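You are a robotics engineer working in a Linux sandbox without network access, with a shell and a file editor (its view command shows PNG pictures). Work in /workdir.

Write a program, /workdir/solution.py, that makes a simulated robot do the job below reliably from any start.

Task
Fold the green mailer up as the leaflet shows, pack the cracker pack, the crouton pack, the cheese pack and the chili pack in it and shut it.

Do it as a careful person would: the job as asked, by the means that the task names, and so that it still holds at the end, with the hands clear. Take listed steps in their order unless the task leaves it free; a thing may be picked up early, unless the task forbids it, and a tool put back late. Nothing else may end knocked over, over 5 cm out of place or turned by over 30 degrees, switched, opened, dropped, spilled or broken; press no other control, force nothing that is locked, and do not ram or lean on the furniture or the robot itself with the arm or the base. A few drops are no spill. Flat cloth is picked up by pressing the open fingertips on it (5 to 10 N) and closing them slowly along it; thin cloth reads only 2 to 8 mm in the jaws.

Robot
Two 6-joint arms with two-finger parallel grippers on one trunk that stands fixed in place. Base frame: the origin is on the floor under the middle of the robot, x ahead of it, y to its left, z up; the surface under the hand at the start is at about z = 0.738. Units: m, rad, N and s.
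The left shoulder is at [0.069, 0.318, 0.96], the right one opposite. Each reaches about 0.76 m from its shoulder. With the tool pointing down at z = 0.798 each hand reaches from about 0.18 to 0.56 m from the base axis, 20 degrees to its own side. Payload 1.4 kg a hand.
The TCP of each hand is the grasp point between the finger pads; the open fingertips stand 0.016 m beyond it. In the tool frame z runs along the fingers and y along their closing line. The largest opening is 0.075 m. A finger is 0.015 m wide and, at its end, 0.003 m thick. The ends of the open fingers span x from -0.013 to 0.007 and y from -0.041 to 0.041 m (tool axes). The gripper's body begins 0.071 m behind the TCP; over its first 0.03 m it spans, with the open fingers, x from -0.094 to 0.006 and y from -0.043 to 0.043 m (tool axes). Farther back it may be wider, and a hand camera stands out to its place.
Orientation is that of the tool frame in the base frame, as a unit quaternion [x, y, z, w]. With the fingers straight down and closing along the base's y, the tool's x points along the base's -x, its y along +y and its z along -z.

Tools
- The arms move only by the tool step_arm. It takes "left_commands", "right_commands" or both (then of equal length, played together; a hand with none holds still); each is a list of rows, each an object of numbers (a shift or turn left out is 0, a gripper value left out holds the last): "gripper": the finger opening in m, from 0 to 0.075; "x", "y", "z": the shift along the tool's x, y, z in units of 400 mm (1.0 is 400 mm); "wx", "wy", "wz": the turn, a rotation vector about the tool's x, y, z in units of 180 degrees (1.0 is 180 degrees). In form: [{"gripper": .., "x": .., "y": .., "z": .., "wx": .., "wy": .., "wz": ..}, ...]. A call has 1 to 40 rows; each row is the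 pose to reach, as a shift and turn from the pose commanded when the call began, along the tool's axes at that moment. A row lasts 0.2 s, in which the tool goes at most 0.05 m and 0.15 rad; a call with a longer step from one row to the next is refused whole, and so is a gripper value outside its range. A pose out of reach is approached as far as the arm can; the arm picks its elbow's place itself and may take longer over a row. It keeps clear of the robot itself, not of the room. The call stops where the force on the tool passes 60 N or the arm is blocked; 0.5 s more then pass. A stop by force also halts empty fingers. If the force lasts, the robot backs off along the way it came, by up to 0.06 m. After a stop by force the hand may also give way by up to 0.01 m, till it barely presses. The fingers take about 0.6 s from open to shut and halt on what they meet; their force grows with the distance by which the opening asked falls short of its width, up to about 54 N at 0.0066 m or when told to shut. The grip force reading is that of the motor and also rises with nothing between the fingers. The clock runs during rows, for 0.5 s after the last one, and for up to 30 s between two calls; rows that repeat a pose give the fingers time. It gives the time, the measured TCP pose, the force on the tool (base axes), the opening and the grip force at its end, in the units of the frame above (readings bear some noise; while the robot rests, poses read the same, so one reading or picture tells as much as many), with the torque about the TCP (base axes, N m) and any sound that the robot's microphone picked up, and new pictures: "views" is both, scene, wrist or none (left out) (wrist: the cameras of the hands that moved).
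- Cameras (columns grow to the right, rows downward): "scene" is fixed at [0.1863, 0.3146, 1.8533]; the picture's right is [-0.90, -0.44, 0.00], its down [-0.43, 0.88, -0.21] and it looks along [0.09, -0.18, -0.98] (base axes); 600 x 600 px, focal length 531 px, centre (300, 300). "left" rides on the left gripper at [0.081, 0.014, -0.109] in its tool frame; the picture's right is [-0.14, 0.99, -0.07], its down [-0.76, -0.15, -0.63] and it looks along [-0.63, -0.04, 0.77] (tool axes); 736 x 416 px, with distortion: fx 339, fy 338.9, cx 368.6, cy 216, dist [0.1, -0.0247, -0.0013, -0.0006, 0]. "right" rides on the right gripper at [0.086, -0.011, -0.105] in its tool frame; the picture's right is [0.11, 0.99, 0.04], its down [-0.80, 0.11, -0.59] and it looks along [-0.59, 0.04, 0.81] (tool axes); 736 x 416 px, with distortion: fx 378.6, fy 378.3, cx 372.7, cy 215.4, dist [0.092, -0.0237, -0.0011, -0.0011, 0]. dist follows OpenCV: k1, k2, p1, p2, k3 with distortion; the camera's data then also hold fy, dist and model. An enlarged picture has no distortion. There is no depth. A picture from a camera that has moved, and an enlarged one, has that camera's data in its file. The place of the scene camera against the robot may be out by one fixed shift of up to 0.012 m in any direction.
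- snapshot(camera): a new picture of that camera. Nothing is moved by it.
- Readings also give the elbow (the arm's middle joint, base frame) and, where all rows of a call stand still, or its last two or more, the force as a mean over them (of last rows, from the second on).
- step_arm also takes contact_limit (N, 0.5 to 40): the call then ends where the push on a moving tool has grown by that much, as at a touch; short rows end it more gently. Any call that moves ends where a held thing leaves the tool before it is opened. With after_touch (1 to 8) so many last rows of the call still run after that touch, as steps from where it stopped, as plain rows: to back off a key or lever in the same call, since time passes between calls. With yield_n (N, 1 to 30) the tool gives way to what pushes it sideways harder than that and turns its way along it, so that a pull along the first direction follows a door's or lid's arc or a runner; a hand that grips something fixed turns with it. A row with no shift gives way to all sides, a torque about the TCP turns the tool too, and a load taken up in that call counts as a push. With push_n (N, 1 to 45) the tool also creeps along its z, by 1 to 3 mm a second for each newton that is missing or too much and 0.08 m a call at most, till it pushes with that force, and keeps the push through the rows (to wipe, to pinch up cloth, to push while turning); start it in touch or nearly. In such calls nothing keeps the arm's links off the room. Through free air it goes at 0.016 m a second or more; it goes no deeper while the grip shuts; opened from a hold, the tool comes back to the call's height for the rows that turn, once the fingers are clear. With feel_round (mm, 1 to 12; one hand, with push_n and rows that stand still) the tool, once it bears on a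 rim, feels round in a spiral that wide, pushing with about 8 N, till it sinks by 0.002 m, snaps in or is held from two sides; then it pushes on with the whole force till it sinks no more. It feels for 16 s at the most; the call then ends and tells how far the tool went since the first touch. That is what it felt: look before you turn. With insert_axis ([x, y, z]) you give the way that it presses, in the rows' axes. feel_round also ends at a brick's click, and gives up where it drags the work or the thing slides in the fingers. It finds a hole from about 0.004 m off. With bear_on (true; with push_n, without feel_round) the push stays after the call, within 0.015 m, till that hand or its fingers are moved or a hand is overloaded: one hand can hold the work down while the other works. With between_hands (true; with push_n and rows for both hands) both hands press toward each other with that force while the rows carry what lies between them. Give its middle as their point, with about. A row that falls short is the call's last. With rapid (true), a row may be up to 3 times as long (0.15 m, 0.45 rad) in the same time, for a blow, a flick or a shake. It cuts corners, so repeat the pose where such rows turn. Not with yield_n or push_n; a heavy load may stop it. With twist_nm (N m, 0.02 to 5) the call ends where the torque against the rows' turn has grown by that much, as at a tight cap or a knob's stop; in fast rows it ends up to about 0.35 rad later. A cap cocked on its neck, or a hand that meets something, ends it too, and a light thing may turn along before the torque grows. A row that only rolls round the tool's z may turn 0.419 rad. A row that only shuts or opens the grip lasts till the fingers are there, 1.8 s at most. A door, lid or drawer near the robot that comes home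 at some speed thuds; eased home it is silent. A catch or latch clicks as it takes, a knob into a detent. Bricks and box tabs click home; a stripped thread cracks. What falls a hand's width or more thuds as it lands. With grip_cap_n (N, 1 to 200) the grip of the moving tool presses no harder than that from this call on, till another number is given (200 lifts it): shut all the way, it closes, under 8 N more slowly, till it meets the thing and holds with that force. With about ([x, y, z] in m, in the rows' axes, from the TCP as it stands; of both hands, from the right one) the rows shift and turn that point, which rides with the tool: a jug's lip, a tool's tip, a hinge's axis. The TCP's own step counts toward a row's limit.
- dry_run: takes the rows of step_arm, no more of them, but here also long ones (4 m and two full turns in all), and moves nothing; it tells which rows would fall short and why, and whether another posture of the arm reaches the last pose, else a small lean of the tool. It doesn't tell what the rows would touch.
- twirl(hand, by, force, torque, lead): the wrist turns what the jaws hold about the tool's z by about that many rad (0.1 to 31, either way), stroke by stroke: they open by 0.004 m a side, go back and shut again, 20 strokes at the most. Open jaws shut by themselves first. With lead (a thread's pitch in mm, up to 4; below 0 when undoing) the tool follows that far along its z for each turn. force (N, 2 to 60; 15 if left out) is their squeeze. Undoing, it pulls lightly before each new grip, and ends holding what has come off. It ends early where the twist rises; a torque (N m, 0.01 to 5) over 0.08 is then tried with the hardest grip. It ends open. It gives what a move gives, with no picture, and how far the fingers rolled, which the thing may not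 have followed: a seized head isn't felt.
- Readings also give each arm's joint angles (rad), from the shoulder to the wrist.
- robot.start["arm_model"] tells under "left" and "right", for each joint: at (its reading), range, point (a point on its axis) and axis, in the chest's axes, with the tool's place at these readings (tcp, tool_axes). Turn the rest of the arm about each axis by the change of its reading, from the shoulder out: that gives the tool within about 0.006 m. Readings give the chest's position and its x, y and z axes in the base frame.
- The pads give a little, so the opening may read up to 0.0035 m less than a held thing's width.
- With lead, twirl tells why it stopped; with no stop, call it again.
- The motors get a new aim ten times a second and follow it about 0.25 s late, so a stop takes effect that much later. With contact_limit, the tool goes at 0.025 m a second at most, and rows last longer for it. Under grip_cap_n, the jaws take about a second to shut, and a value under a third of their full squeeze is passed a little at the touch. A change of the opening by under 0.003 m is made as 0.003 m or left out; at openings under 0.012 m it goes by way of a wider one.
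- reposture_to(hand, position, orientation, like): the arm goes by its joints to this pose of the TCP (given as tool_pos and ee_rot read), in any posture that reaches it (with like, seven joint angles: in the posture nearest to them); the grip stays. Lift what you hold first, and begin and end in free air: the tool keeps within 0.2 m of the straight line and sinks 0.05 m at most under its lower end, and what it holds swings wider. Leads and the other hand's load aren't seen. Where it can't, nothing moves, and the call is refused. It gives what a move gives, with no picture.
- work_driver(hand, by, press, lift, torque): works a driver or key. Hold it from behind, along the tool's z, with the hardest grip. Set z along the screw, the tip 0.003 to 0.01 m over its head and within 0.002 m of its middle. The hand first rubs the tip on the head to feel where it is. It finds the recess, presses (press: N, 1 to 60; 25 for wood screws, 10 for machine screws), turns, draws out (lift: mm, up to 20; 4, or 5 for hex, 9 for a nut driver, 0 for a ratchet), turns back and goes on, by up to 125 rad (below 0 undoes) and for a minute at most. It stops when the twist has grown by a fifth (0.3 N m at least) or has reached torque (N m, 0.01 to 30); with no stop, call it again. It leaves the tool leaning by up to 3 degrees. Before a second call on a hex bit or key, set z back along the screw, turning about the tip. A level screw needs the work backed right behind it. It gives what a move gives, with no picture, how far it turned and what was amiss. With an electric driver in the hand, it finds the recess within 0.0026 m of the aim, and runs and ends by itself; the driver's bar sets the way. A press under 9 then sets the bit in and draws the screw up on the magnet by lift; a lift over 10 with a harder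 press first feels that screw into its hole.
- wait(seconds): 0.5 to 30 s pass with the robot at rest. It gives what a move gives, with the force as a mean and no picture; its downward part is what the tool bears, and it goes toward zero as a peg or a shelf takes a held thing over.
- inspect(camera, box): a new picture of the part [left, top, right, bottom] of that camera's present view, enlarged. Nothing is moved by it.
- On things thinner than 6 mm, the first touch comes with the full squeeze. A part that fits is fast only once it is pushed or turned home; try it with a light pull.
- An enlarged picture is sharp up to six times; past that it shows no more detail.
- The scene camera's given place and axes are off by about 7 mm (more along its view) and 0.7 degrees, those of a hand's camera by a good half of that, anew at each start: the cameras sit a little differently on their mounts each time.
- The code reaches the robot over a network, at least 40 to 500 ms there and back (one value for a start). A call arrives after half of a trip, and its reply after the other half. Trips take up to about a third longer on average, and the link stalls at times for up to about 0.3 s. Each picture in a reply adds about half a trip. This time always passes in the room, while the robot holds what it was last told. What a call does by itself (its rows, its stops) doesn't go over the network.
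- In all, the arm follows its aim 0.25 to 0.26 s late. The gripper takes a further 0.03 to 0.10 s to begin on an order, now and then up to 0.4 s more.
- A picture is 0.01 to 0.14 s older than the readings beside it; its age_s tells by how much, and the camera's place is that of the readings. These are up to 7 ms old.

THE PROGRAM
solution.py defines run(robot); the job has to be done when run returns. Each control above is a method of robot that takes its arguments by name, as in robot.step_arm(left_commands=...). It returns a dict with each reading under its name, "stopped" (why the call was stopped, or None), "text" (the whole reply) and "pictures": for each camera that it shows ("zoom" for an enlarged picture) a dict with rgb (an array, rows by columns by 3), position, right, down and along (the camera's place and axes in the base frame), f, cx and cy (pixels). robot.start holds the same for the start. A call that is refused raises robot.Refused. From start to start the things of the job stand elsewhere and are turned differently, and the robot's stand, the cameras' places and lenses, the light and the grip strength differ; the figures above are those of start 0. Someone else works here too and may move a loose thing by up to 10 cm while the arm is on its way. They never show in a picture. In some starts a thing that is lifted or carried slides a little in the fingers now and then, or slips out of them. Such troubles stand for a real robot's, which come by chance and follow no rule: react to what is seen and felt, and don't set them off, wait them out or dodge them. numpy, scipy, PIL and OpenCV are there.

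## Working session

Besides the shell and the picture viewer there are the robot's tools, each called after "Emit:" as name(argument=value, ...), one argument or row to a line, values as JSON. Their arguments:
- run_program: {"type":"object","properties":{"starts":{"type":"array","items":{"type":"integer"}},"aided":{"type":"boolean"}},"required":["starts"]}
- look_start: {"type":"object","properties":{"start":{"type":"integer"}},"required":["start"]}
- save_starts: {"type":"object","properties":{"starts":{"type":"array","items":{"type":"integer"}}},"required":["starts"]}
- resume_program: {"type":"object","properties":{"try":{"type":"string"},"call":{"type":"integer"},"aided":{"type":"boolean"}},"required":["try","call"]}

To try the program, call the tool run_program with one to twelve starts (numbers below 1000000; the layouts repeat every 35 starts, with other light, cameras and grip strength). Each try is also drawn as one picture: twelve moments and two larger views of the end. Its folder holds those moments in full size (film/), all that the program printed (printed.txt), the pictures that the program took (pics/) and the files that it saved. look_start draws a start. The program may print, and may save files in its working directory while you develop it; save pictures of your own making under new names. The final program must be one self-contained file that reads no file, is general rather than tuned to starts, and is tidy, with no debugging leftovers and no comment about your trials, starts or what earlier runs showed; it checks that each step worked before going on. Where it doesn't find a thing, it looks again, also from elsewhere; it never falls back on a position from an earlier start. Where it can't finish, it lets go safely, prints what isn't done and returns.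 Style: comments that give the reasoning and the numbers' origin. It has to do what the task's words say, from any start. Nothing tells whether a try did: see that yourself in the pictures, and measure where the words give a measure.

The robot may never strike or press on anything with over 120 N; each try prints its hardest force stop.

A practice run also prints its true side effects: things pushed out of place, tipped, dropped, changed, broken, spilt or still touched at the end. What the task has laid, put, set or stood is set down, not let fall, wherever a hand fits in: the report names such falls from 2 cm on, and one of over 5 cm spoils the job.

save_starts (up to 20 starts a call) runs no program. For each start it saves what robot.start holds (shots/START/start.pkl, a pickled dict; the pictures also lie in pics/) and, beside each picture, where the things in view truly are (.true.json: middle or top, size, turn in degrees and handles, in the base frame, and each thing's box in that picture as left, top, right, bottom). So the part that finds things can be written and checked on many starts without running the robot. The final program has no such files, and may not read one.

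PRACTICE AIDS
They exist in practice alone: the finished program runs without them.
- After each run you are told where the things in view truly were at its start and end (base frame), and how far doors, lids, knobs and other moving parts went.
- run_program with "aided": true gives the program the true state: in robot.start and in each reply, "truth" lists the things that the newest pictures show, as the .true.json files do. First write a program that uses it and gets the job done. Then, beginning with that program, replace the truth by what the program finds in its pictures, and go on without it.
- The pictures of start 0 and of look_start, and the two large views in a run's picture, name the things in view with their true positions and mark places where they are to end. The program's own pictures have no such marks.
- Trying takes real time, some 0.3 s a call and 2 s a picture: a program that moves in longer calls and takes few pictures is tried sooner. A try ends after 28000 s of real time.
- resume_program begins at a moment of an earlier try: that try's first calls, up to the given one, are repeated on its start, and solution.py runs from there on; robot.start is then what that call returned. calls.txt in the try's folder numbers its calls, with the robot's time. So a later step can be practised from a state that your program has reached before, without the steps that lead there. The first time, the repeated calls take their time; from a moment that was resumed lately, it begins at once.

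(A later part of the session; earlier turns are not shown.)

```bash
cd /workdir && cat src/a_core.py
```

```text
"""Folds the green mailer, packs the four packs in it and shuts it.

Lengths are in mm, forces in N and angles in degrees (joint angles in rad).
"""
import re
from contextlib import suppress
from copy import copy
from dataclasses import dataclass, replace
from functools import partial
from itertools import product

import cv2
import numpy as np
from scipy.optimize import least_squares
from scipy.spatial.transform import Rotation

LEFT, RIGHT = -1, 1                    # sides, as the sign of the mailer's X
SIDE_NAME = {LEFT: "left", RIGHT: "right"}
UP = np.array([0.0, 0.0, 1.0])


class Trouble(Exception):
    """A step can't be brought to its end."""


def turn(vector):
    """Rotation matrix of a rotation vector in rad."""
    return cv2.Rodrigues(np.array(vector, float))[0]


def turn_of(matrix):
    """Rotation vector in rad of a rotation matrix."""
    return Rotation.from_matrix(matrix).as_rotvec()


def rx(angle):
    return turn([np.radians(angle), 0, 0])


def ry(angle):
    return turn([0, np.radians(angle), 0])


def rz(angle):
    return turn([0, 0, np.radians(angle)])


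def cos(angle):
    return np.cos(np.radians(angle))


def sin(angle):
    return np.sin(np.radians(angle))


def heading(vector):
    return np.degrees(np.arctan2(vector[1], vector[0]))


def wrap(angle, period=360):
    return (angle + period / 2) % period - period / 2


def downward(camera_heading):
    """Tool axes with the fingers straight down and the camera's side at this heading."""
    return rz(camera_heading) @ np.diag([1.0, -1.0, -1.0])


# ---------------------------------------------------------------- the arms

# Link lengths and joint ranges as in robot.start["arm_model"], the ranges less 2 degrees.
SHOULDER_OUT, UPPER_ARM, FOREARM, WRIST_LINK, ELBOW_BEND = 20.0, 264.0, 252.3, 74.0, 0.2402
WRIST_TO_TIP = np.array([44.0, 0.0, 182.2])
TCP_TO_TIP = np.array([0.0, 0.0, 16.0])
RAIL = np.array([6.0, 0.0, -87.0])     # the edge of the rail that the fingers run on, from the tip
JOINT_LOW = np.array([-2.5, -1.536, 0.33, -1.536, -1.536, -2.059])
JOINT_HIGH = np.array([2.5, 2.059, 3.054, 1.536, 1.536, 2.059])
# The joints act as springs toward their command (N mm per rad: motor torque over lag), so
# a force at the fingertips is made by commanding the joints that much past where they are.
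JOINT_SPRING = np.array([78.0, 75.0, 75.0, 10.5, 10.5, 10.5]) * 1000
# What the readings leave out, with its likely size: the joints' zeros, their flex per metre
# of lever under the hand's weight, and the shift and turn of the shoulder and of the camera.
ERROR_SIZE = np.repeat([0.035, 0.035, 0.03, 0.03, 5.0, 0.012, 3.0, 0.008], 3)


def hand_shape(opening, margin):
    """Corners of the two fingers, their rail, the wrist and the camera: tool axes, from the tip."""
    def solid(*cuts):
        return np.array([(x, y, z + margin) for z, left, right, near, far in cuts
                         for x in (left - margin, right + margin)
                         for y in (near - margin, far + margin)])

    inner = opening / 2
    finger = solid((0, -5, 6, inner, inner + 3), (-70, -93, 6, inner, inner + 23),
                   (-87, -93, 6, inner, inner + 23))
    return (finger, finger * (1, -1, 1), solid((-87, -97, 6, -43, 43), (-104, -97, 6, -43, 43)),
            solid((-104, -73, -15, -29, 29), (-150, -104, 16, -60, 60), (-250, -104, 16, -60, 60)),
            solid((-105, 65, 100, -20, 20), (-140, 65, 100, -20, 20)))


@dataclass
class Aim:
    """Where the middle of the fingertips shall be, and the force they shall exert there."""
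    tip: np.ndarray
    axes: np.ndarray
    force: np.ndarray = (0.0, 0.0, 0.0)
    grip: float = 0.0                  # opening
    pace: float = 30.0                 # travel per row of 0.2 s
    swing: bool = False                # go evenly by the joints, not in a straight line
    at: np.ndarray = (0.0, 0.0, 0.0)   # where on the hand the force acts, if not at the tips

    def shifted(self, by, **changes):
        return replace(self, tip=self.tip + by, **changes)


class Arm:
    """Kinematics of one arm, both as the readings have it and as it truly stands."""

    def __init__(self, side):
        self.side, self.name = side, SIDE_NAME[side]
        self.shoulder = np.array([60.0, -300.0 * side, 960.0])
        self.error, self.trim = np.zeros(len(ERROR_SIZE)), np.zeros(6)
        self.read = self.width = self.sent = self.aim = self.adrift = self.lost_at = None

    def chain(self, q, at=(0, 0, 0)):
        """Tip and tool axes as read at joint angles q, and a hand's point's speed per joint."""
        plane = turn([0, 0, q[0]])
        place = self.shoulder + plane[:, 0] * SHOULDER_OUT
        pivots, spindles = [self.shoulder], [UP] + [plane[:, 1]] * 3
        for length, pitch in ((UPPER_ARM, q[1]), (FOREARM, q[1] + q[2] - ELBOW_BEND),
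                              (WRIST_LINK, sum(q[1:4]))):
            pivots.append(place)
            place = place + length * (plane[:, 0] * np.sin(pitch) + UP * np.cos(pitch))
        wrist = plane @ turn([0, sum(q[1:4]), 0]) @ turn([q[4], 0, 0])
        axes = wrist @ turn([0, 0, q[5]])
        tip = place + axes @ WRIST_TO_TIP
        spindles += [wrist[:, 0], wrist[:, 2]]
        return tip, axes, np.cross(spindles, tip + axes @ at - np.array(pivots + [place, place]))

    def solve(self, tip, axes):
        """The inverse of chain. Out of reach, the elbow's angle comes out below its range."""
        wrist = tip - axes @ WRIST_TO_TIP - self.shoulder
        bearing = np.arctan2(wrist[1], wrist[0])
        local = turn([0, 0, -bearing]) @ axes
        pitch = np.arctan2(local[0, 2], local[2, 2]) % (2 * np.pi)
        out = np.hypot(*wrist[:2]) - SHOULDER_OUT - WRIST_LINK * np.sin(pitch)
        up = wrist[2] - WRIST_LINK * np.cos(pitch)
        stretch = (out ** 2 + up ** 2 - UPPER_ARM ** 2 - FOREARM ** 2) / (2 * UPPER_ARM * FOREARM)
        bend = np.arccos(np.clip(stretch, -1, 1))
        lift = np.arctan2(out, up) - np.arctan2(FOREARM * np.sin(bend),
                                                UPPER_ARM + FOREARM * np.cos(bend))
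        elbow = bend + ELBOW_BEND
        return np.array([bearing, lift, elbow, pitch - lift - elbow,
                         -np.arcsin(np.clip(local[1, 2], -1, 1)),
                         np.arctan2(local[1, 0], local[1, 1])])

    def slack(self, q):
        """How far the joints truly stand from their readings q."""
        return self.error[:6] - self.error[6:12] * self.chain(q)[2][:, 2] / 1000

    def place(self, q=None):
        """True tip and tool axes at the readings q (the latest if left out)."""
        q = self.read if q is None else q
        tip, axes, _ = self.chain(q + self.slack(q))
        lean = turn(self.error[15:18])
        return self.shoulder + self.error[12:15] + lean @ (tip - self.shoulder), lean @ axes

    def camera(self, q, position, axes):
        """True place and axes of the hand's camera from those that its picture gives."""
        read_tip, read_axes, _ = self.chain(q)
        tip, tool = self.place(q)
        return (tip + tool @ ((position - read_tip) @ read_axes + self.error[18:21]),
                tool @ turn(self.error[21:24]) @ read_axes.T @ axes)

    def command(self, aim):
        """Joint angles to command for an aim."""
        lean = turn(self.error[15:18])
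        q = self.solve(self.shoulder + (aim.tip - self.shoulder - self.error[12:15]) @ lean,
                       lean.T @ aim.axes)
        return (q - self.slack(q - self.error[:6]) + self.trim
                + self.chain(q, aim.at)[2] @ aim.force / JOINT_SPRING)

    def margin(self, *aims):
        """The least room (rad) that these aims leave to the end of a joint's range."""
        q = np.array([self.command(aim) for aim in aims])
        return min((q - JOINT_LOW).min(), (JOINT_HIGH - q).min())

    def rows_to(self, aim):
        """How many rows the way from the present aim to this one takes."""
        q0, q1 = self.command(self.aim), self.command(aim)
        (tip0, axes0, _), (tip1, axes1, _) = self.chain(q0), self.chain(q1)
        angle = max(np.linalg.norm(turn_of(axes0.T @ axes1)), np.abs(q1 - q0).max() / 1.5)
        return int(max(np.linalg.norm(tip1 - tip0) / aim.pace, angle / 0.12)) + 1

    def between(self, aim, share):
        """The TCP pose to send at this share of the way from the present aim to this one."""
        old = self.aim
        if aim.swing:
            q = (1 - share) * self.command(old) + share * self.command(aim)
        else:
            q = self.command(Aim(old.tip + share * (aim.tip - old.tip),
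                                 old.axes @ turn(share * turn_of(old.axes.T @ aim.axes)),
                                 old.force + share * np.subtract(aim.force, old.force),
                                 at=old.at + share * np.subtract(aim.at, old.at)))
        tip, axes, _ = self.chain(np.clip(q, JOINT_LOW, JOINT_HIGH))
        return tip - axes @ TCP_TO_TIP, axes


class Rig:
    """The robot, moved by aims. Rows are relative, so it keeps count of what it has sent."""

    def __init__(self, robot):
        self.robot = robot
        self.arms = {side: Arm(side) for side in (LEFT, RIGHT)}
        self.clicks = 0
        self.note(robot.start)
        for arm in self.arms.values():
            self.adopt(arm)

    def note(self, reply):
        self.clicks += str(reply.get("heard")).count("click")
        for arm in self.arms.values():
            axes = Rotation.from_quat(reply[arm.name + "_ee_rot"]).as_matrix()
            tip = 1000 * np.array(reply[arm.name + "_tool_pos"]) + axes @ TCP_TO_TIP
            arm.read, arm.width = arm.solve(tip, axes), 1000 * reply[arm.name + "_width"]
        return reply

    @staticmethod
    def adopt(arm, q=None):
        """Takes the joint angles q, or else those at which the arm stands, as its command."""
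        arm.aim = Aim(*arm.place(q), grip=arm.aim.grip if arm.aim else arm.width)
        arm.trim *= 0
        arm.sent, arm.adrift = arm.between(arm.aim, 1), True

    def anchor(self, side):
        """In free air, command the present aim outright, which puts the count right."""
        arm = self.arms[side]
        try:
            if arm.adrift:
                self.note(self.robot.reposture_to(
                    hand=arm.name, position=(arm.sent[0] / 1000).tolist(),
                    orientation=Rotation.from_matrix(arm.sent[1]).as_quat().tolist()))
            arm.adrift = False
        except self.robot.Refused:
            pass

    def settle(self, side):
        """Friction and weight leave a free hand up to 7 mm off its aim; this trims that out."""
        arm = self.arms[side]
        for _ in range(3):
            if np.linalg.norm(arm.place()[0] - arm.aim.tip) < 1.5:
                break
            arm.trim = np.clip(arm.command(arm.aim) - arm.read, -0.025, 0.025)
            self.go(side, arm.aim)

    def wait(self, seconds):
        self.note(self.robot.wait(seconds=seconds))

    def go(self, side, *aims, **options):
        return self.move({side: aims}, **options)

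    def move(self, paths, **options):
        """Leads the hands through their lists of aims, in step. False if they were stopped."""
        arms = [self.arms[side] for side in paths]
        track, stages = [[(*arm.sent, arm.aim.grip) for arm in arms]], [0]
        for i in range(max(map(len, paths.values()))):
            pairs = [(arm, paths[arm.side][min(i, len(paths[arm.side]) - 1)]) for arm in arms]
            for arm, aim in pairs:
                arm.trim *= not aim.swing
            least = max(arm.rows_to(aim) for arm, aim in pairs)
            for count in range(least, 4 * least + 4):
                leg = [[(*arm.between(aim, k / count), aim.grip) for arm, aim in pairs]
                       for k in range(1, count + 1)]
                # A row may go 50 mm and 0.15 rad.
                if all(np.linalg.norm(b[0] - a[0]) < 48 and np.trace(a[1].T @ b[1]) > 2.979
                       for old, new in zip(track[-1:] + leg, leg) for a, b in zip(old, new)):
                    break
            else:
                raise Trouble("an arm has no smooth way to where it is needed")
            track += leg
            stages += [i] * count
            for arm, aim in pairs:
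                arm.aim = replace(aim, swing=False)
        for first in range(1, len(track), 40):
            commands = {}
            for arm, poses in zip(arms, zip(*track[first:first + 40])):
                start, frame = arm.sent
                commands[arm.name + "_commands"] = [
                    dict(zip(("x", "y", "z", "wx", "wy", "wz", "gripper"), map(float, (
                        *(tcp - start) @ frame / 400, *turn_of(frame.T @ axes) / np.pi,
                        np.clip(grip, 0, 75) / 1000)))) for tcp, axes, grip in poses]
                arm.sent = poses[-1][:2]
            reply = self.note(self.robot.step_arm(**commands, **options))
            # After a stop the command is where the arm stands; after a row that would meet the
            # robot itself, it is about that row.
            short = re.search(r"out of reach[^:]*: rows? (\d+)", reply["text"])
            if short or reply["stopped"]:
                for arm, (tcp, axes, _) in zip(arms, track[first + int(short[1]) - 2 if short else 0]):
                    self.adopt(arm, short and arm.solve(tcp + axes @ TCP_TO_TIP, axes))
                    self.anchor(arm.side)
                # The robot stops where it loses a thing, or where a panel slides off one finger.
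                row = re.search(r"stopped in row (\d+).*left the tool", reply["text"])
                if not row:
                    return False
                for arm in arms:
                    arm.lost_at = arm.place()[0]
                stage = stages[first + int(row[1]) - 1]
                return self.move({side: path[stage:] or path[-1:] for side, path in paths.items()},
                                 **options)
        return True

    def view(self, side, box=None):
        """A picture by that hand's camera, or the enlarged part box of it."""
        arm = self.arms[side]
        if box is None:
            return View(self.robot.snapshot(camera=arm.name)["pictures"][arm.name], arm)
        return View(self.robot.inspect(camera=arm.name, box=box)["pictures"]["zoom"], arm)

    def overview(self):
        return View(self.robot.snapshot(camera="scene")["pictures"]["scene"])
```

```bash
cd /workdir && cat src/c_setup.py
```

```text
# ---------------------------------------------------------------- getting ready

CAMERA = np.array([83.0, 0.0, -123.0])           # of a hand: tool axes, from the tip
SIGHT = 30.0       # the angle from the fingers' line at which it sees best between them
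NOMINAL_TABLE = 738.0
WORK_X = 395       # of the middle of the floor: there the arms have most room for every fold
PACK_GRIP = 4.0    # thin cartons of a few grams: ample to hold them, too little to crush them
# The ways to hold a pack, the best first: how far the hand leans to its camera's side, and
# whether it grips the ends. Leaning farther, the camera or the fingers' slope meets the table.
ANY_HOLD = tuple(product((20, 10, 30, 0, 38, -15, 45, -28), (False, True)))


def distance(one, other):
    return np.hypot(one["x"] - other["x"], one["y"] - other["y"])


def plan_pushes(blank, goal, table):
    """A few pushes on its edges that bring the flat blank to the goal: (point, way, poses).

    A fingertip slides on the board as easily as the board on the table, so it can't be dragged.
    Pushed slowly, its middle (60 mm toward the lid) goes along the force, and it turns by the
    force's lever over the square of its radius of gyration (150 mm). Places are complex here."""
    def pose_of(thing):
        return complex(*thing.at(0, 60, 0)[:2]), np.exp(1j * np.radians(thing["yaw"]))

    def miss(place, spin):
        return np.hypot(abs(place - end), 170 * np.angle(spin / end_spin))

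    edges = [(233.8, 180), (233.8 + 50j, 180), (205 + 59.5j, -90), (205 - 59.5j, 90),
             (159.5 + 95j, 180), (159.5 - 95j, 180), (30 - 126.4j, 90), (85 - 126.4j, 90),
             (146 + 205j, 180), (87.7 + 278j, 180), (45 + 309.6j, -90)]
    edges += [(-np.conj(point), 180 - normal) for point, normal in edges]
    points, ways = np.array([(point - 60j, np.exp(1j * np.radians(normal + slant)))
                             for point, normal in edges for slant in (-14, 0, 14)]).T[..., None]
    curl = (np.conj(points) * ways).imag / 150 ** 2 + 1e-9
    spins = np.exp(1j * curl * np.r_[0:40:8, 40:161:15] / abs(ways + 1j * curl * points))
    shifts = ways * (spins - 1) / (1j * curl)
    hull = cv2.convexHull(np.float32(CORNERS[:, :2]))[:, 0] @ (1, 1j) - 60j
    ahead = np.exp(-1j * np.radians(table.yaw))
    (end, end_spin), start = pose_of(goal), pose_of(blank)
    # It may come within 5 mm of the leaflet, or stay as near as it is.
    limit = max(table.leaflet - 5, ((start[0] + start[1] * hull) * ahead).real.max() + 1)
    beam, best = [(*start, [])], (miss(*start), [])
    for depth in range(1, 7):
        place, spin = np.array([state[:2] for state in beam]).T[..., None, None]
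        place, spin = place + spin * shifts, spin * spins
        finger = place + spin * (points - 12 * ways)
        depth_of = (finger * ahead).real
        allowed = ((finger.real > 205) & (depth_of < table.leaflet - 60)
                   & ((place * ahead).real > table.edge + 70)
                   & (((place[..., None] + spin[..., None] * hull) * ahead).real.max(-1) < limit))
        # All through a push, one arm reaches the finger's place, either on the table or off it.
        allowed = np.any([np.logical_and.accumulate(
            allowed & ground & (abs(abs(finger - shoulder) - 392) < 182), -1)
            for shoulder in (60 + 300j, 60 - 300j)
            for ground in (depth_of > table.edge + 15, depth_of < table.edge - 35)], 0)
        misses = np.where(allowed, miss(place, spin), np.inf)
        misses[..., 0] = np.inf
        order = np.argsort(misses, None)[:np.isfinite(misses).sum()]
        if not len(order):
            break
        kinds = (np.round(place / 20) + 1000 * np.round(np.angle(spin) / 0.1)).flat[order]
        kept = order[np.sort(np.unique(kinds, return_index=True)[1])[:150]]
        beam = [(place[b, k, n], spin[b, k, n], beam[b][2] + [(k, place[b, k, :n + 1], spin[b, k, :n + 1])])
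                for b, k, n in zip(*np.unravel_index(kept, misses.shape))]
        # One more push has to gain 7 mm, and a miss of 8 mm is as good as none.
        best = min(best, (max(miss(*beam[0][:2]), 8) + 7 * depth, beam[0][2]), key=lambda plan: plan[0])
    return [(np.array([points[k, 0].real, points[k, 0].imag + 60, 0]),
             np.array([ways[k, 0].real, ways[k, 0].imag, 0]),
             [blank.but(dict(x=p.real, y=p.imag, yaw=np.angle(s, deg=True)))
              for p, s in zip(places - 60j * turns, turns)]) for k, places, turns in best[1]]


class Bench:
    """The robot at its table: looking, calibrating, and moving the blank and the packs about."""

    def __init__(self, robot):
        self.rig = Rig(robot)
        self.arms = self.rig.arms
        self.mailer = Mailer(x=400, z=NOMINAL_TABLE, yaw=-90)    # only where to look at first
        self.table, self.batches, self.packs = None, [], []
        self.load = None               # the hand that holds a pack, and the aim it took it up at

    def outlook(self, side, target=None):
        """The hand's place out of the way, from which its camera looks at the target."""
        target = self.mailer.at(0, 0, 30) if target is None else target
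        camera = np.array([190.0, -265.0 * side, self.mailer["z"] + 310])
        ray = target - camera
        lean = np.clip(np.degrees(np.arctan2(np.hypot(*ray[:2]), -ray[2])) - SIGHT, 8, 60)
        axes = rz(np.clip(heading(ray), -80, 80)) @ ry(-lean) @ downward(180)
        return Aim(camera - axes @ CAMERA, axes, grip=75, swing=True, pace=40)

    def withdraw(self, target=None, sides=(LEFT, RIGHT)):
        self.rig.move({side: [self.outlook(side, target)] * 2 for side in sides})
        for side in sides:
            self.rig.anchor(side)

    def lookout(self, side, bearing):
        """A high place from which the hand's camera sweeps the table at a bearing outward."""
        axes = rz(-side * bearing) @ downward(180)
        return Aim(self.arms[side].shoulder - 215 * axes[:, 0] + 20 * UP, axes, grip=75, swing=True, pace=40)

    def locate_blank(self):
        """Finds the flat blank anew, with whichever camera shows it."""
        for side, bearing in ((0, 0), (LEFT, -35), (RIGHT, -35), (LEFT, 15), (RIGHT, 15)):
            if side:
                self.rig.move({side: [self.lookout(side, bearing)], -side: [self.lookout(-side, 15)]})
            view = self.rig.view(side) if side else self.rig.overview()
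            blank = find_blank(view, self.mailer["z"])
            if blank:
                self.mailer = blank.fitted([view], STANCE)
                return
        raise Trouble("the flat mailer is nowhere to be seen")

    def sighting_places(self, side, count):
        """Places from which the hand's camera sees the blank, in postures far apart."""
        arm, dice, aims = self.arms[side], np.random.default_rng(len(self.batches)), []
        bearing = heading(self.mailer.at(0, 0, 0) - arm.shoulder)
        for lean, tilt, roll, x, y, reach in dice.uniform((-10, -45, -95, -50, 0, 250),
                                                          (40, 45, 95, 50, 90, 420), (600, 6)):
            axes = rz(bearing) @ ry(-lean) @ rx(tilt) @ downward(180 + roll)
            ray = axes @ (-sin(SIGHT), 0, cos(SIGHT))
            camera = self.mailer.at(x, y, 0) - reach * ray
            aim = Aim(camera - axes @ CAMERA, axes, grip=75, swing=True, pace=40)
            wrist = aim.tip - axes @ WRIST_TO_TIP
            # Well over the table, and clear of the leaflet, the robot's chest and the other arm.
            if (ray[2] < -0.62 and aim.tip[2] > self.mailer["z"] + 90 and arm.margin(aim) > 0.1
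                    and all(200 < p[0] < 580 and side * p[1] < 190 for p in (aim.tip, camera, wrist))):
                aims.append(aim)
        postures = np.array([arm.command(aim) for aim in aims]) * (2, 2, 1.5, 1.5, 1.5, 0.7)
        chosen = [0]
        while len(chosen) < count:
            chosen.append(np.linalg.norm(postures[:, None] - postures[chosen], axis=-1).min(1).argmax())
        return [aims[i] for i in sorted(chosen, key=lambda i: postures[i, 5])]

    def calibrate(self, count):
        """Learns both arms' errors from pictures of the flat blank, which it also locates."""
        for _ in range(3):
            views = []
            for side in (LEFT, RIGHT):
                self.rig.go(-side, self.lookout(-side, 45))
                for aim in self.sighting_places(side, count) + [self.outlook(side)]:
                    self.rig.go(side, aim, aim)
                    views.append(self.rig.view(side))
            self.rig.go(RIGHT, self.lookout(RIGHT, 15))
            # The fits are made twice: the second starts so near that it can't go astray.
            for _ in range(2):
                sightings = [(view, sight_blank(view, self.mailer)) for view in views]
                batch = [(view, *seen) for view, seen in sightings if seen]
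                if batch:
                    self.mailer = calibrate(list(self.arms.values()), self.batches + [batch])
            batch = [(view, place, axes) for view, place, axes in batch
                     if np.linalg.norm(self.mailer.local(view.position + view.axes @ place)) < 4]
            # They disagree if someone has moved the blank meanwhile.
            if len(batch) >= 0.8 * len(views):
                self.batches.append(batch)
                return views
            self.locate_blank()
        raise Trouble("the hands' cameras don't agree on where the mailer lies")

    def survey(self):
        """Calibrates the arms and maps the table."""
        self.rig.move({side: [self.lookout(side, 15)] for side in self.arms})
        for side in self.arms:
            self.rig.anchor(side)
        self.locate_blank()
        self.table = Table(self.calibrate(7) + self.sweep(), self.mailer)
        self.packs = self.table.packs
        self.take_stock()

    def sweep(self):
        """Views of the whole table."""
        views = []
        for bearings in ((55, -45), (15, -10), (-25, 25)):
            self.rig.move({side: [self.lookout(side, bearing)] * 2
                           for side, bearing in zip((LEFT, RIGHT), bearings)})
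            views += [self.rig.view(side) for side in self.arms]
        self.withdraw(np.array([550, 0, self.mailer["z"]]))
        return views + [self.rig.view(side) for side in self.arms] + [self.rig.overview()]

    # ------------------------------------------------------------ laying the blank out

    def workplace(self):
        """Where the blank is best folded: between the arms, its lid away from them."""
        table, options = self.table, []
        for x in range(300, 530, 5):
            for y in range(-60, 61, 10):
                for yaw in range(-125, -54, 5):
                    blank = self.mailer.but(dict(x=x, y=y, yaw=yaw))
                    ahead = blank.at(0, 0, 0) @ table.ahead + CORNERS @ (table.ahead @ blank.axes)
                    # The blank keeps off the leaflet, a hand fits between it and the chest, and
                    # the walls lie on the table where they are held down.
                    lacks = [12 - (table.leaflet - ahead.max()), (210 - blank.at(0, -126, 0)[0]) / 2]
                    lacks += [table.edge - blank.at(side * a, b, 0) @ table.ahead
                              for side in (LEFT, RIGHT) for a, b in ((0, -122), (100, -80), (235, 0))]
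                    options.append((20 * np.maximum(lacks, 0).sum() + abs(x - WORK_X) + 1.5 * abs(y)
                                    + 6 * abs(yaw + 90), len(options), blank))
        return min(options)[2]

    def nudge_blank(self, point, way, poses):
        """Pushes the blank's edge at this point with a fingertip, so that it takes the poses."""
        def path(side, bearing, lean):
            aims = []
            for pose, back in [(poses[0], 16)] + [(pose, 3) for pose in poses]:
                tip = pose.at(*(point - back * way))
                tip -= 12 * UP * (tip @ self.table.ahead < self.table.edge - 15)   # an overhang droops
                out = heading(tip - self.arms[side].shoulder)
                axes = rz(out) @ ry(-lean) @ rz(-out) @ pose.axes @ downward(heading(way) + bearing)
                aims.append(Aim(tip, axes, pose.axes @ way * 1.2 * bool(aims) - 2 * UP, pace=9))
            return min(self.arms[side].margin(*aims), 0.2) - lean / 300, side, aims

        # Any side of the fingers may lead but their sloping one, which would ride up.
        _, side, aims = max((path(side, bearing, lean) for side in self.arms for lean in (0, 10, 20)
                             for bearing in (90, -90, 45, -45, 0)), key=lambda option: option[0])
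        self.rig.go(-side, self.lookout(-side, 15))
        self.come_down(side, aims[0], *aims)
        self.lift_off(side, 70 * UP)

    def come_down(self, side, *aims, height=90):
        """Brings the hand over the first aim, where the fingers take their opening, and on."""
        self.rig.go(side, aims[0].shifted(height * UP, force=0 * UP, swing=True, pace=40))
        self.rig.go(side, *[aims[0].shifted(10 * UP, force=0 * UP, pace=25)] * 2)
        self.rig.settle(side)
        return self.rig.go(side, *aims)

    def lift_off(self, side, by):
        """Takes the force off where the hand stands, so that it flicks nothing, and leaves."""
        arm = self.arms[side]
        eased = Aim(*arm.place(), grip=arm.aim.grip, pace=10)
        self.rig.go(side, eased, eased.shifted(by * 0.2), eased.shifted(by, pace=30))

    def find_again(self):
        """Updates the flat blank's pose."""
        self.withdraw(self.mailer.at(0, 40, 0))
        views = [self.rig.view(side) for side in self.arms]
        guesses = [self.mailer] + [find_blank(view, self.mailer["z"]) for view in views]
        self.mailer = min((guess.fitted(views, STANCE) for guess in guesses if guess),
                          key=lambda blank: blank.mismatch(views))

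    def lay_out(self):
        """Clears the workplace of packs and slides the blank there."""
        goal = self.workplace()
        for _ in range(25):
            pushes = plan_pushes(self.mailer, goal, self.table)
            if self.clear_way([pose for push in pushes for pose in push[2]] + [goal],
                              pushes[0][2] if pushes else [self.mailer]):
                self.find_again()
            elif pushes:
                self.nudge_blank(*pushes[0])
                self.find_again()
            else:
                break
        self.calibrate(5)

    # ------------------------------------------------------------ handling the packs

    def in_tray(self, pack):
        return self.mailer["front wall"] > 0 and all(np.abs(self.mailer.local(pack.at(0, 0, 0)))[:2] < (110, 70))

    def grasps(self, pack, side, holds):
        """The aims for the best of these holds that the hand can take, its tips 5 mm off the ground.

        The jaws open 75 mm, so they clear the ends of a pack of up to 67."""
        def possible(aim):
            tips = [aim.tip + end * (aim.grip / 2 + 2) * aim.axes[:, 1] for end in (-1, 1)]
            return (self.arms[side].margin(aim, aim.shifted(60 * UP)) > 0.1
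                    and (aim.tip + aim.axes @ CAMERA)[0] > 200      # the chest reaches to x = 160
                    and not any(self.mailer.in_way_of(aim.shifted(up * UP)) for up in (0, 40, 80))
                    and not any(other.covers(tip, 3) for tip in tips
                                for other in self.packs if other is not pack))

        for lean, endwise in holds:
            opening = min(pack["length" if endwise else "width"] + 12, 75) if self.in_tray(pack) else 75
            aims = [pack.aim((0, 0, 5 + BOARD * self.in_tray(pack)),
                             rz(end + 90 * endwise) @ ry(lean) @ downward(0), grip=opening)
                    for end in (0, 180) if pack["length"] < 67 or not endwise or len(holds) == 1]
            if any(map(possible, aims)):
                return list(filter(possible, aims))
        return []

    def nearer_arm(self, pack):
        return LEFT if pack["y"] > 0 else RIGHT

    def reach_for(self, side, tip, **more):
        """An aim at this point with the fingers as steep as the arm's reach lets them be."""
        arm = self.arms[side]
        for lean in range(10, 66, 5):
            aim = Aim(tip, rz(heading(tip - arm.shoulder)) @ ry(-lean) @ downward(180 + side * 80), **more)
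            if arm.margin(aim) > 0.05:
                break
        return aim

    def sight_pack(self, pack, side):
        """Updates the pack from the hand's present view; False if that doesn't show it."""
        others = [other for other in self.packs if other is not pack]
        found = packs_in(self.rig.view(side), pack["z"], [other for other in others if other["stowed"]])
        found = [seen for seen in found if distance(seen, pack) < 160
                 and all(distance(seen, other) > 35 for other in others if not other["stowed"])]
        if found:
            pack.update(min(found, key=lambda seen: distance(seen, pack)))
        return bool(found)

    def stray_packs(self, known):
        """Searches the whole table for packs other than the known ones."""
        return [seen for seen in Table(self.sweep(), self.mailer).packs
                if distance(seen, self.mailer) > 85 and all(distance(seen, pack) > 45 for pack in known)]

    def approach(self, pack, side, holds):
        """Looks at the pack from over it, or else from farther off. False if it isn't seen."""
        if self.arms[-side].aim.tip[2] < pack["z"] + 150:
            self.withdraw(sides=[-side])
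        grasps = self.grasps(pack, side, holds) or self.grasps(pack, side, ANY_HOLD)
        # From a hand that leans far to its camera's side, the pack's top shows only its gloss.
        over = next((aim for aim in grasps if aim.axes[2, 0] > -sin(25)),
                    self.reach_for(side, pack.at(0, 0, PACK_HEIGHT), grip=75))
        over = over.shifted(over.axes @ (22, 0, -85))
        while self.mailer.in_way_of(over.shifted(-15 * UP)) or over.tip[2] < pack["z"] + 60:
            over = over.shifted(15 * UP)
        self.rig.go(side, replace(over, swing=True), over)
        if self.sight_pack(pack, side):
            return True
        self.withdraw(pack.at(0, 0, 0), [side])
        return self.sight_pack(pack, side)

    def shove(self, pack, side):
        """Slides a pack that can't be gripped where it lies toward free table in easy reach."""
        arm, options = self.arms[side], []
        for bearing in range(0, 360, 30):
            # The leaning fingers are laid over its edge, which they hook.
            way = pack.axes @ rz(bearing)[:, 0]
            rim = min(np.array([pack["length"], pack["width"]]) / 2 / np.abs(way @ pack.axes + 1e-6)[:2])
            hook = pack.at(0, 0, PACK_HEIGHT - 6) - (rim + 14) * way
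            aims = [self.reach_for(side, hook + 30 * UP, swing=True, pace=20),
                    self.reach_for(side, hook, force=-1.5 * UP, pace=6),
                    self.reach_for(side, hook + 90 * way, force=way - 1.5 * UP, pace=8)]
            spots = pack.at(0, 0, 0) + np.outer((25, 50, 75), way)
            lacks = [45 - self.table.clearance([self.mailer], spots), 50 - self.table.room(spots)]
            lacks += [70 - np.linalg.norm(spots - other.at(0, 0, 0), axis=1)
                      for other in self.packs if other is not pack]
            cost = (np.linalg.norm((spots[-1] - arm.shoulder)[:2] - (360, 0))
                    + 2 * np.maximum(lacks, 0).sum() + 1000 * max(-arm.margin(*aims), 0)
                    + 500 * sum(map(self.mailer.in_way_of, aims)))
            options.append((cost, bearing, aims))
        self.rig.go(side, *min(options)[2])
        self.lift_off(side, 70 * UP)

    def holds(self, pack, side):
        """Pads and carton give, so the jaws read up to 7 mm less than the size they span."""
        return -12 < self.arms[side].width - pack["span"] < 5

    def pick(self, pack, holds=ANY_HOLD):
        """Takes the pack up; returns the hand's side, and its aim in the pack's own frame."""
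        for _ in range(16):
            side, before = self.nearer_arm(pack), copy(pack)
            arm = self.arms[side]
            if not self.approach(pack, side, holds):
                strays = self.stray_packs([other for other in self.packs if other is not pack])
                if not strays:
                    raise Trouble("a pack is no longer to be seen")
                found = min(strays, key=lambda seen: distance(seen, pack))
                pack.update({name: found[name] for name in STANCE})
                continue
            if distance(pack, before) > 15 or abs(wrap(pack["yaw"] - before["yaw"], 180)) > 15:
                continue
            grasps = self.grasps(pack, side, holds)
            if not grasps:
                if self.grasps(pack, side, ANY_HOLD):
                    self.set_aside(pack, [self.mailer])
                elif self.in_tray(pack):
                    break
                else:
                    self.shove(pack, side)
                continue
            grasp = max(grasps, key=lambda aim: np.trace(aim.axes.T @ arm.aim.axes))
            hold = Aim(pack.local(grasp.tip), pack.axes.T @ grasp.axes)
            pack["span"] = np.abs(hold.axes[:2, 1]) @ (pack["length"], pack["width"])
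            self.rig.go(side, grasp.shifted(30 * UP, swing=True), grasp.shifted(24 * UP))
            self.rig.settle(side)
            self.rig.go(side, replace(grasp, pace=10), grasp)
            # A finger that has come down on the pack stands 12 mm too high.
            if arm.place()[0][2] < grasp.tip[2] + 8:
                shut = replace(grasp, grip=0, pace=15)
                self.rig.go(side, shut, grip_cap_n=PACK_GRIP)
                if self.holds(pack, side):
                    self.rig.go(side, shut.shifted(15 * UP))
                    if self.holds(pack, side):
                        self.load, arm.lost_at = (side, shut), None
                        return side, hold
                self.rig.go(side, shut, shut, grasp)
            self.rig.go(side, grasp.shifted(45 * UP))
        raise Trouble("a pack won't be picked up")

    def carry(self, pack, side, *aims):
        """Leads the held pack along. False if it slips out; it is then to be sought there."""
        arm = self.arms[side]
        self.rig.go(side, *aims)
        if not self.holds(pack, side):
            pack["x"], pack["y"], _ = arm.place()[0] if arm.lost_at is None else arm.lost_at
            self.load = None
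        return self.holds(pack, side)

    def set_down(self, side, aim, opening, height=8):
        """Lowers the held pack toward this aim till it bears on something, and lets go.

        A free hand lags by up to 3 mm; 5 mm of lag are about 1 N more on the pack."""
        arm = self.arms[side]
        for up in range(height, -9, -4):
            self.rig.go(side, aim.shifted(up * UP, pace=12))
            if arm.place()[0][2] > arm.aim.tip[2] + 5:
                break
        self.rig.go(side, arm.aim.shifted(3 * UP, grip=opening))
        self.load = None
        self.rig.go(side, arm.aim, arm.aim.shifted(32 * UP, pace=10))

    def set_aside(self, pack, route):
        """Moves the pack to free table in easy reach, well off these poses of the mailer."""
        side, hold = self.pick(pack)
        arm, grid = self.arms[side], self.table.grid
        reach = np.linalg.norm((grid - arm.shoulder)[..., :2], axis=-1)
        lacks = [(120 - self.table.clearance(route, grid)) / 2, 60 - self.table.room(grid),
                 reach - 500, 290 - reach, 320 - grid[..., 0]]
        lacks += [110 - np.linalg.norm(grid - other.at(0, 0, 0), axis=-1)
                  for other in self.packs if other is not pack]
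        cost = 40 * np.maximum(lacks, 0).sum(0) + np.linalg.norm(grid[..., :2] - (420, -330 * side), axis=-1)
        spot = grid.reshape(-1, 3)[cost.argmin()]
        # It is carried over the other packs, and over the tray's walls if it lay near them.
        height = 85 if self.mailer["front wall"] and distance(pack, self.mailer) < 200 else 35
        yaw = heading(arm.shoulder - spot) - heading(hold.axes[:, 0])
        pack.update(x=spot[0], y=spot[1], yaw=yaw, moves=pack["moves"] + 1)
        aim = pack.aim(hold.tip, hold.axes)
        if self.carry(pack, side, self.load[1].shifted(height * UP),
                      aim.shifted(height * UP, swing=True, pace=25), aim.shifted(20 * UP)):
            self.set_down(side, aim, 75)
        self.rig.go(side, aim.shifted(90 * UP, grip=75))

    def take_stock(self):
        """Looks at each pack from near, which tells its size and that it is one."""
        for _ in range(3):
            for pack in [pack for pack in self.packs if not pack["sure"]]:
                side = self.nearer_arm(pack)
                pack["sure"] = self.approach(pack, side, ANY_HOLD)
                self.withdraw(sides=[side])
            self.packs = [pack for pack in self.packs if pack["sure"]]
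            if len(self.packs) == 4:
                return
            self.packs += self.stray_packs(self.packs)
        raise Trouble("there aren't four packs to be seen")

    def clear_way(self, route, next_poses):
        """Sets the packs that lie near the blank's next poses aside, off all its route.

        Tells whether there were any."""
        near = [pack for pack in self.packs
                if pack["moves"] < 3 and self.table.clearance(next_poses, pack.at(0, 0, 0)) < 75]
        for pack in sorted(near, key=lambda pack: pack["x"]):
            self.set_aside(pack, route)
        return bool(near)
```

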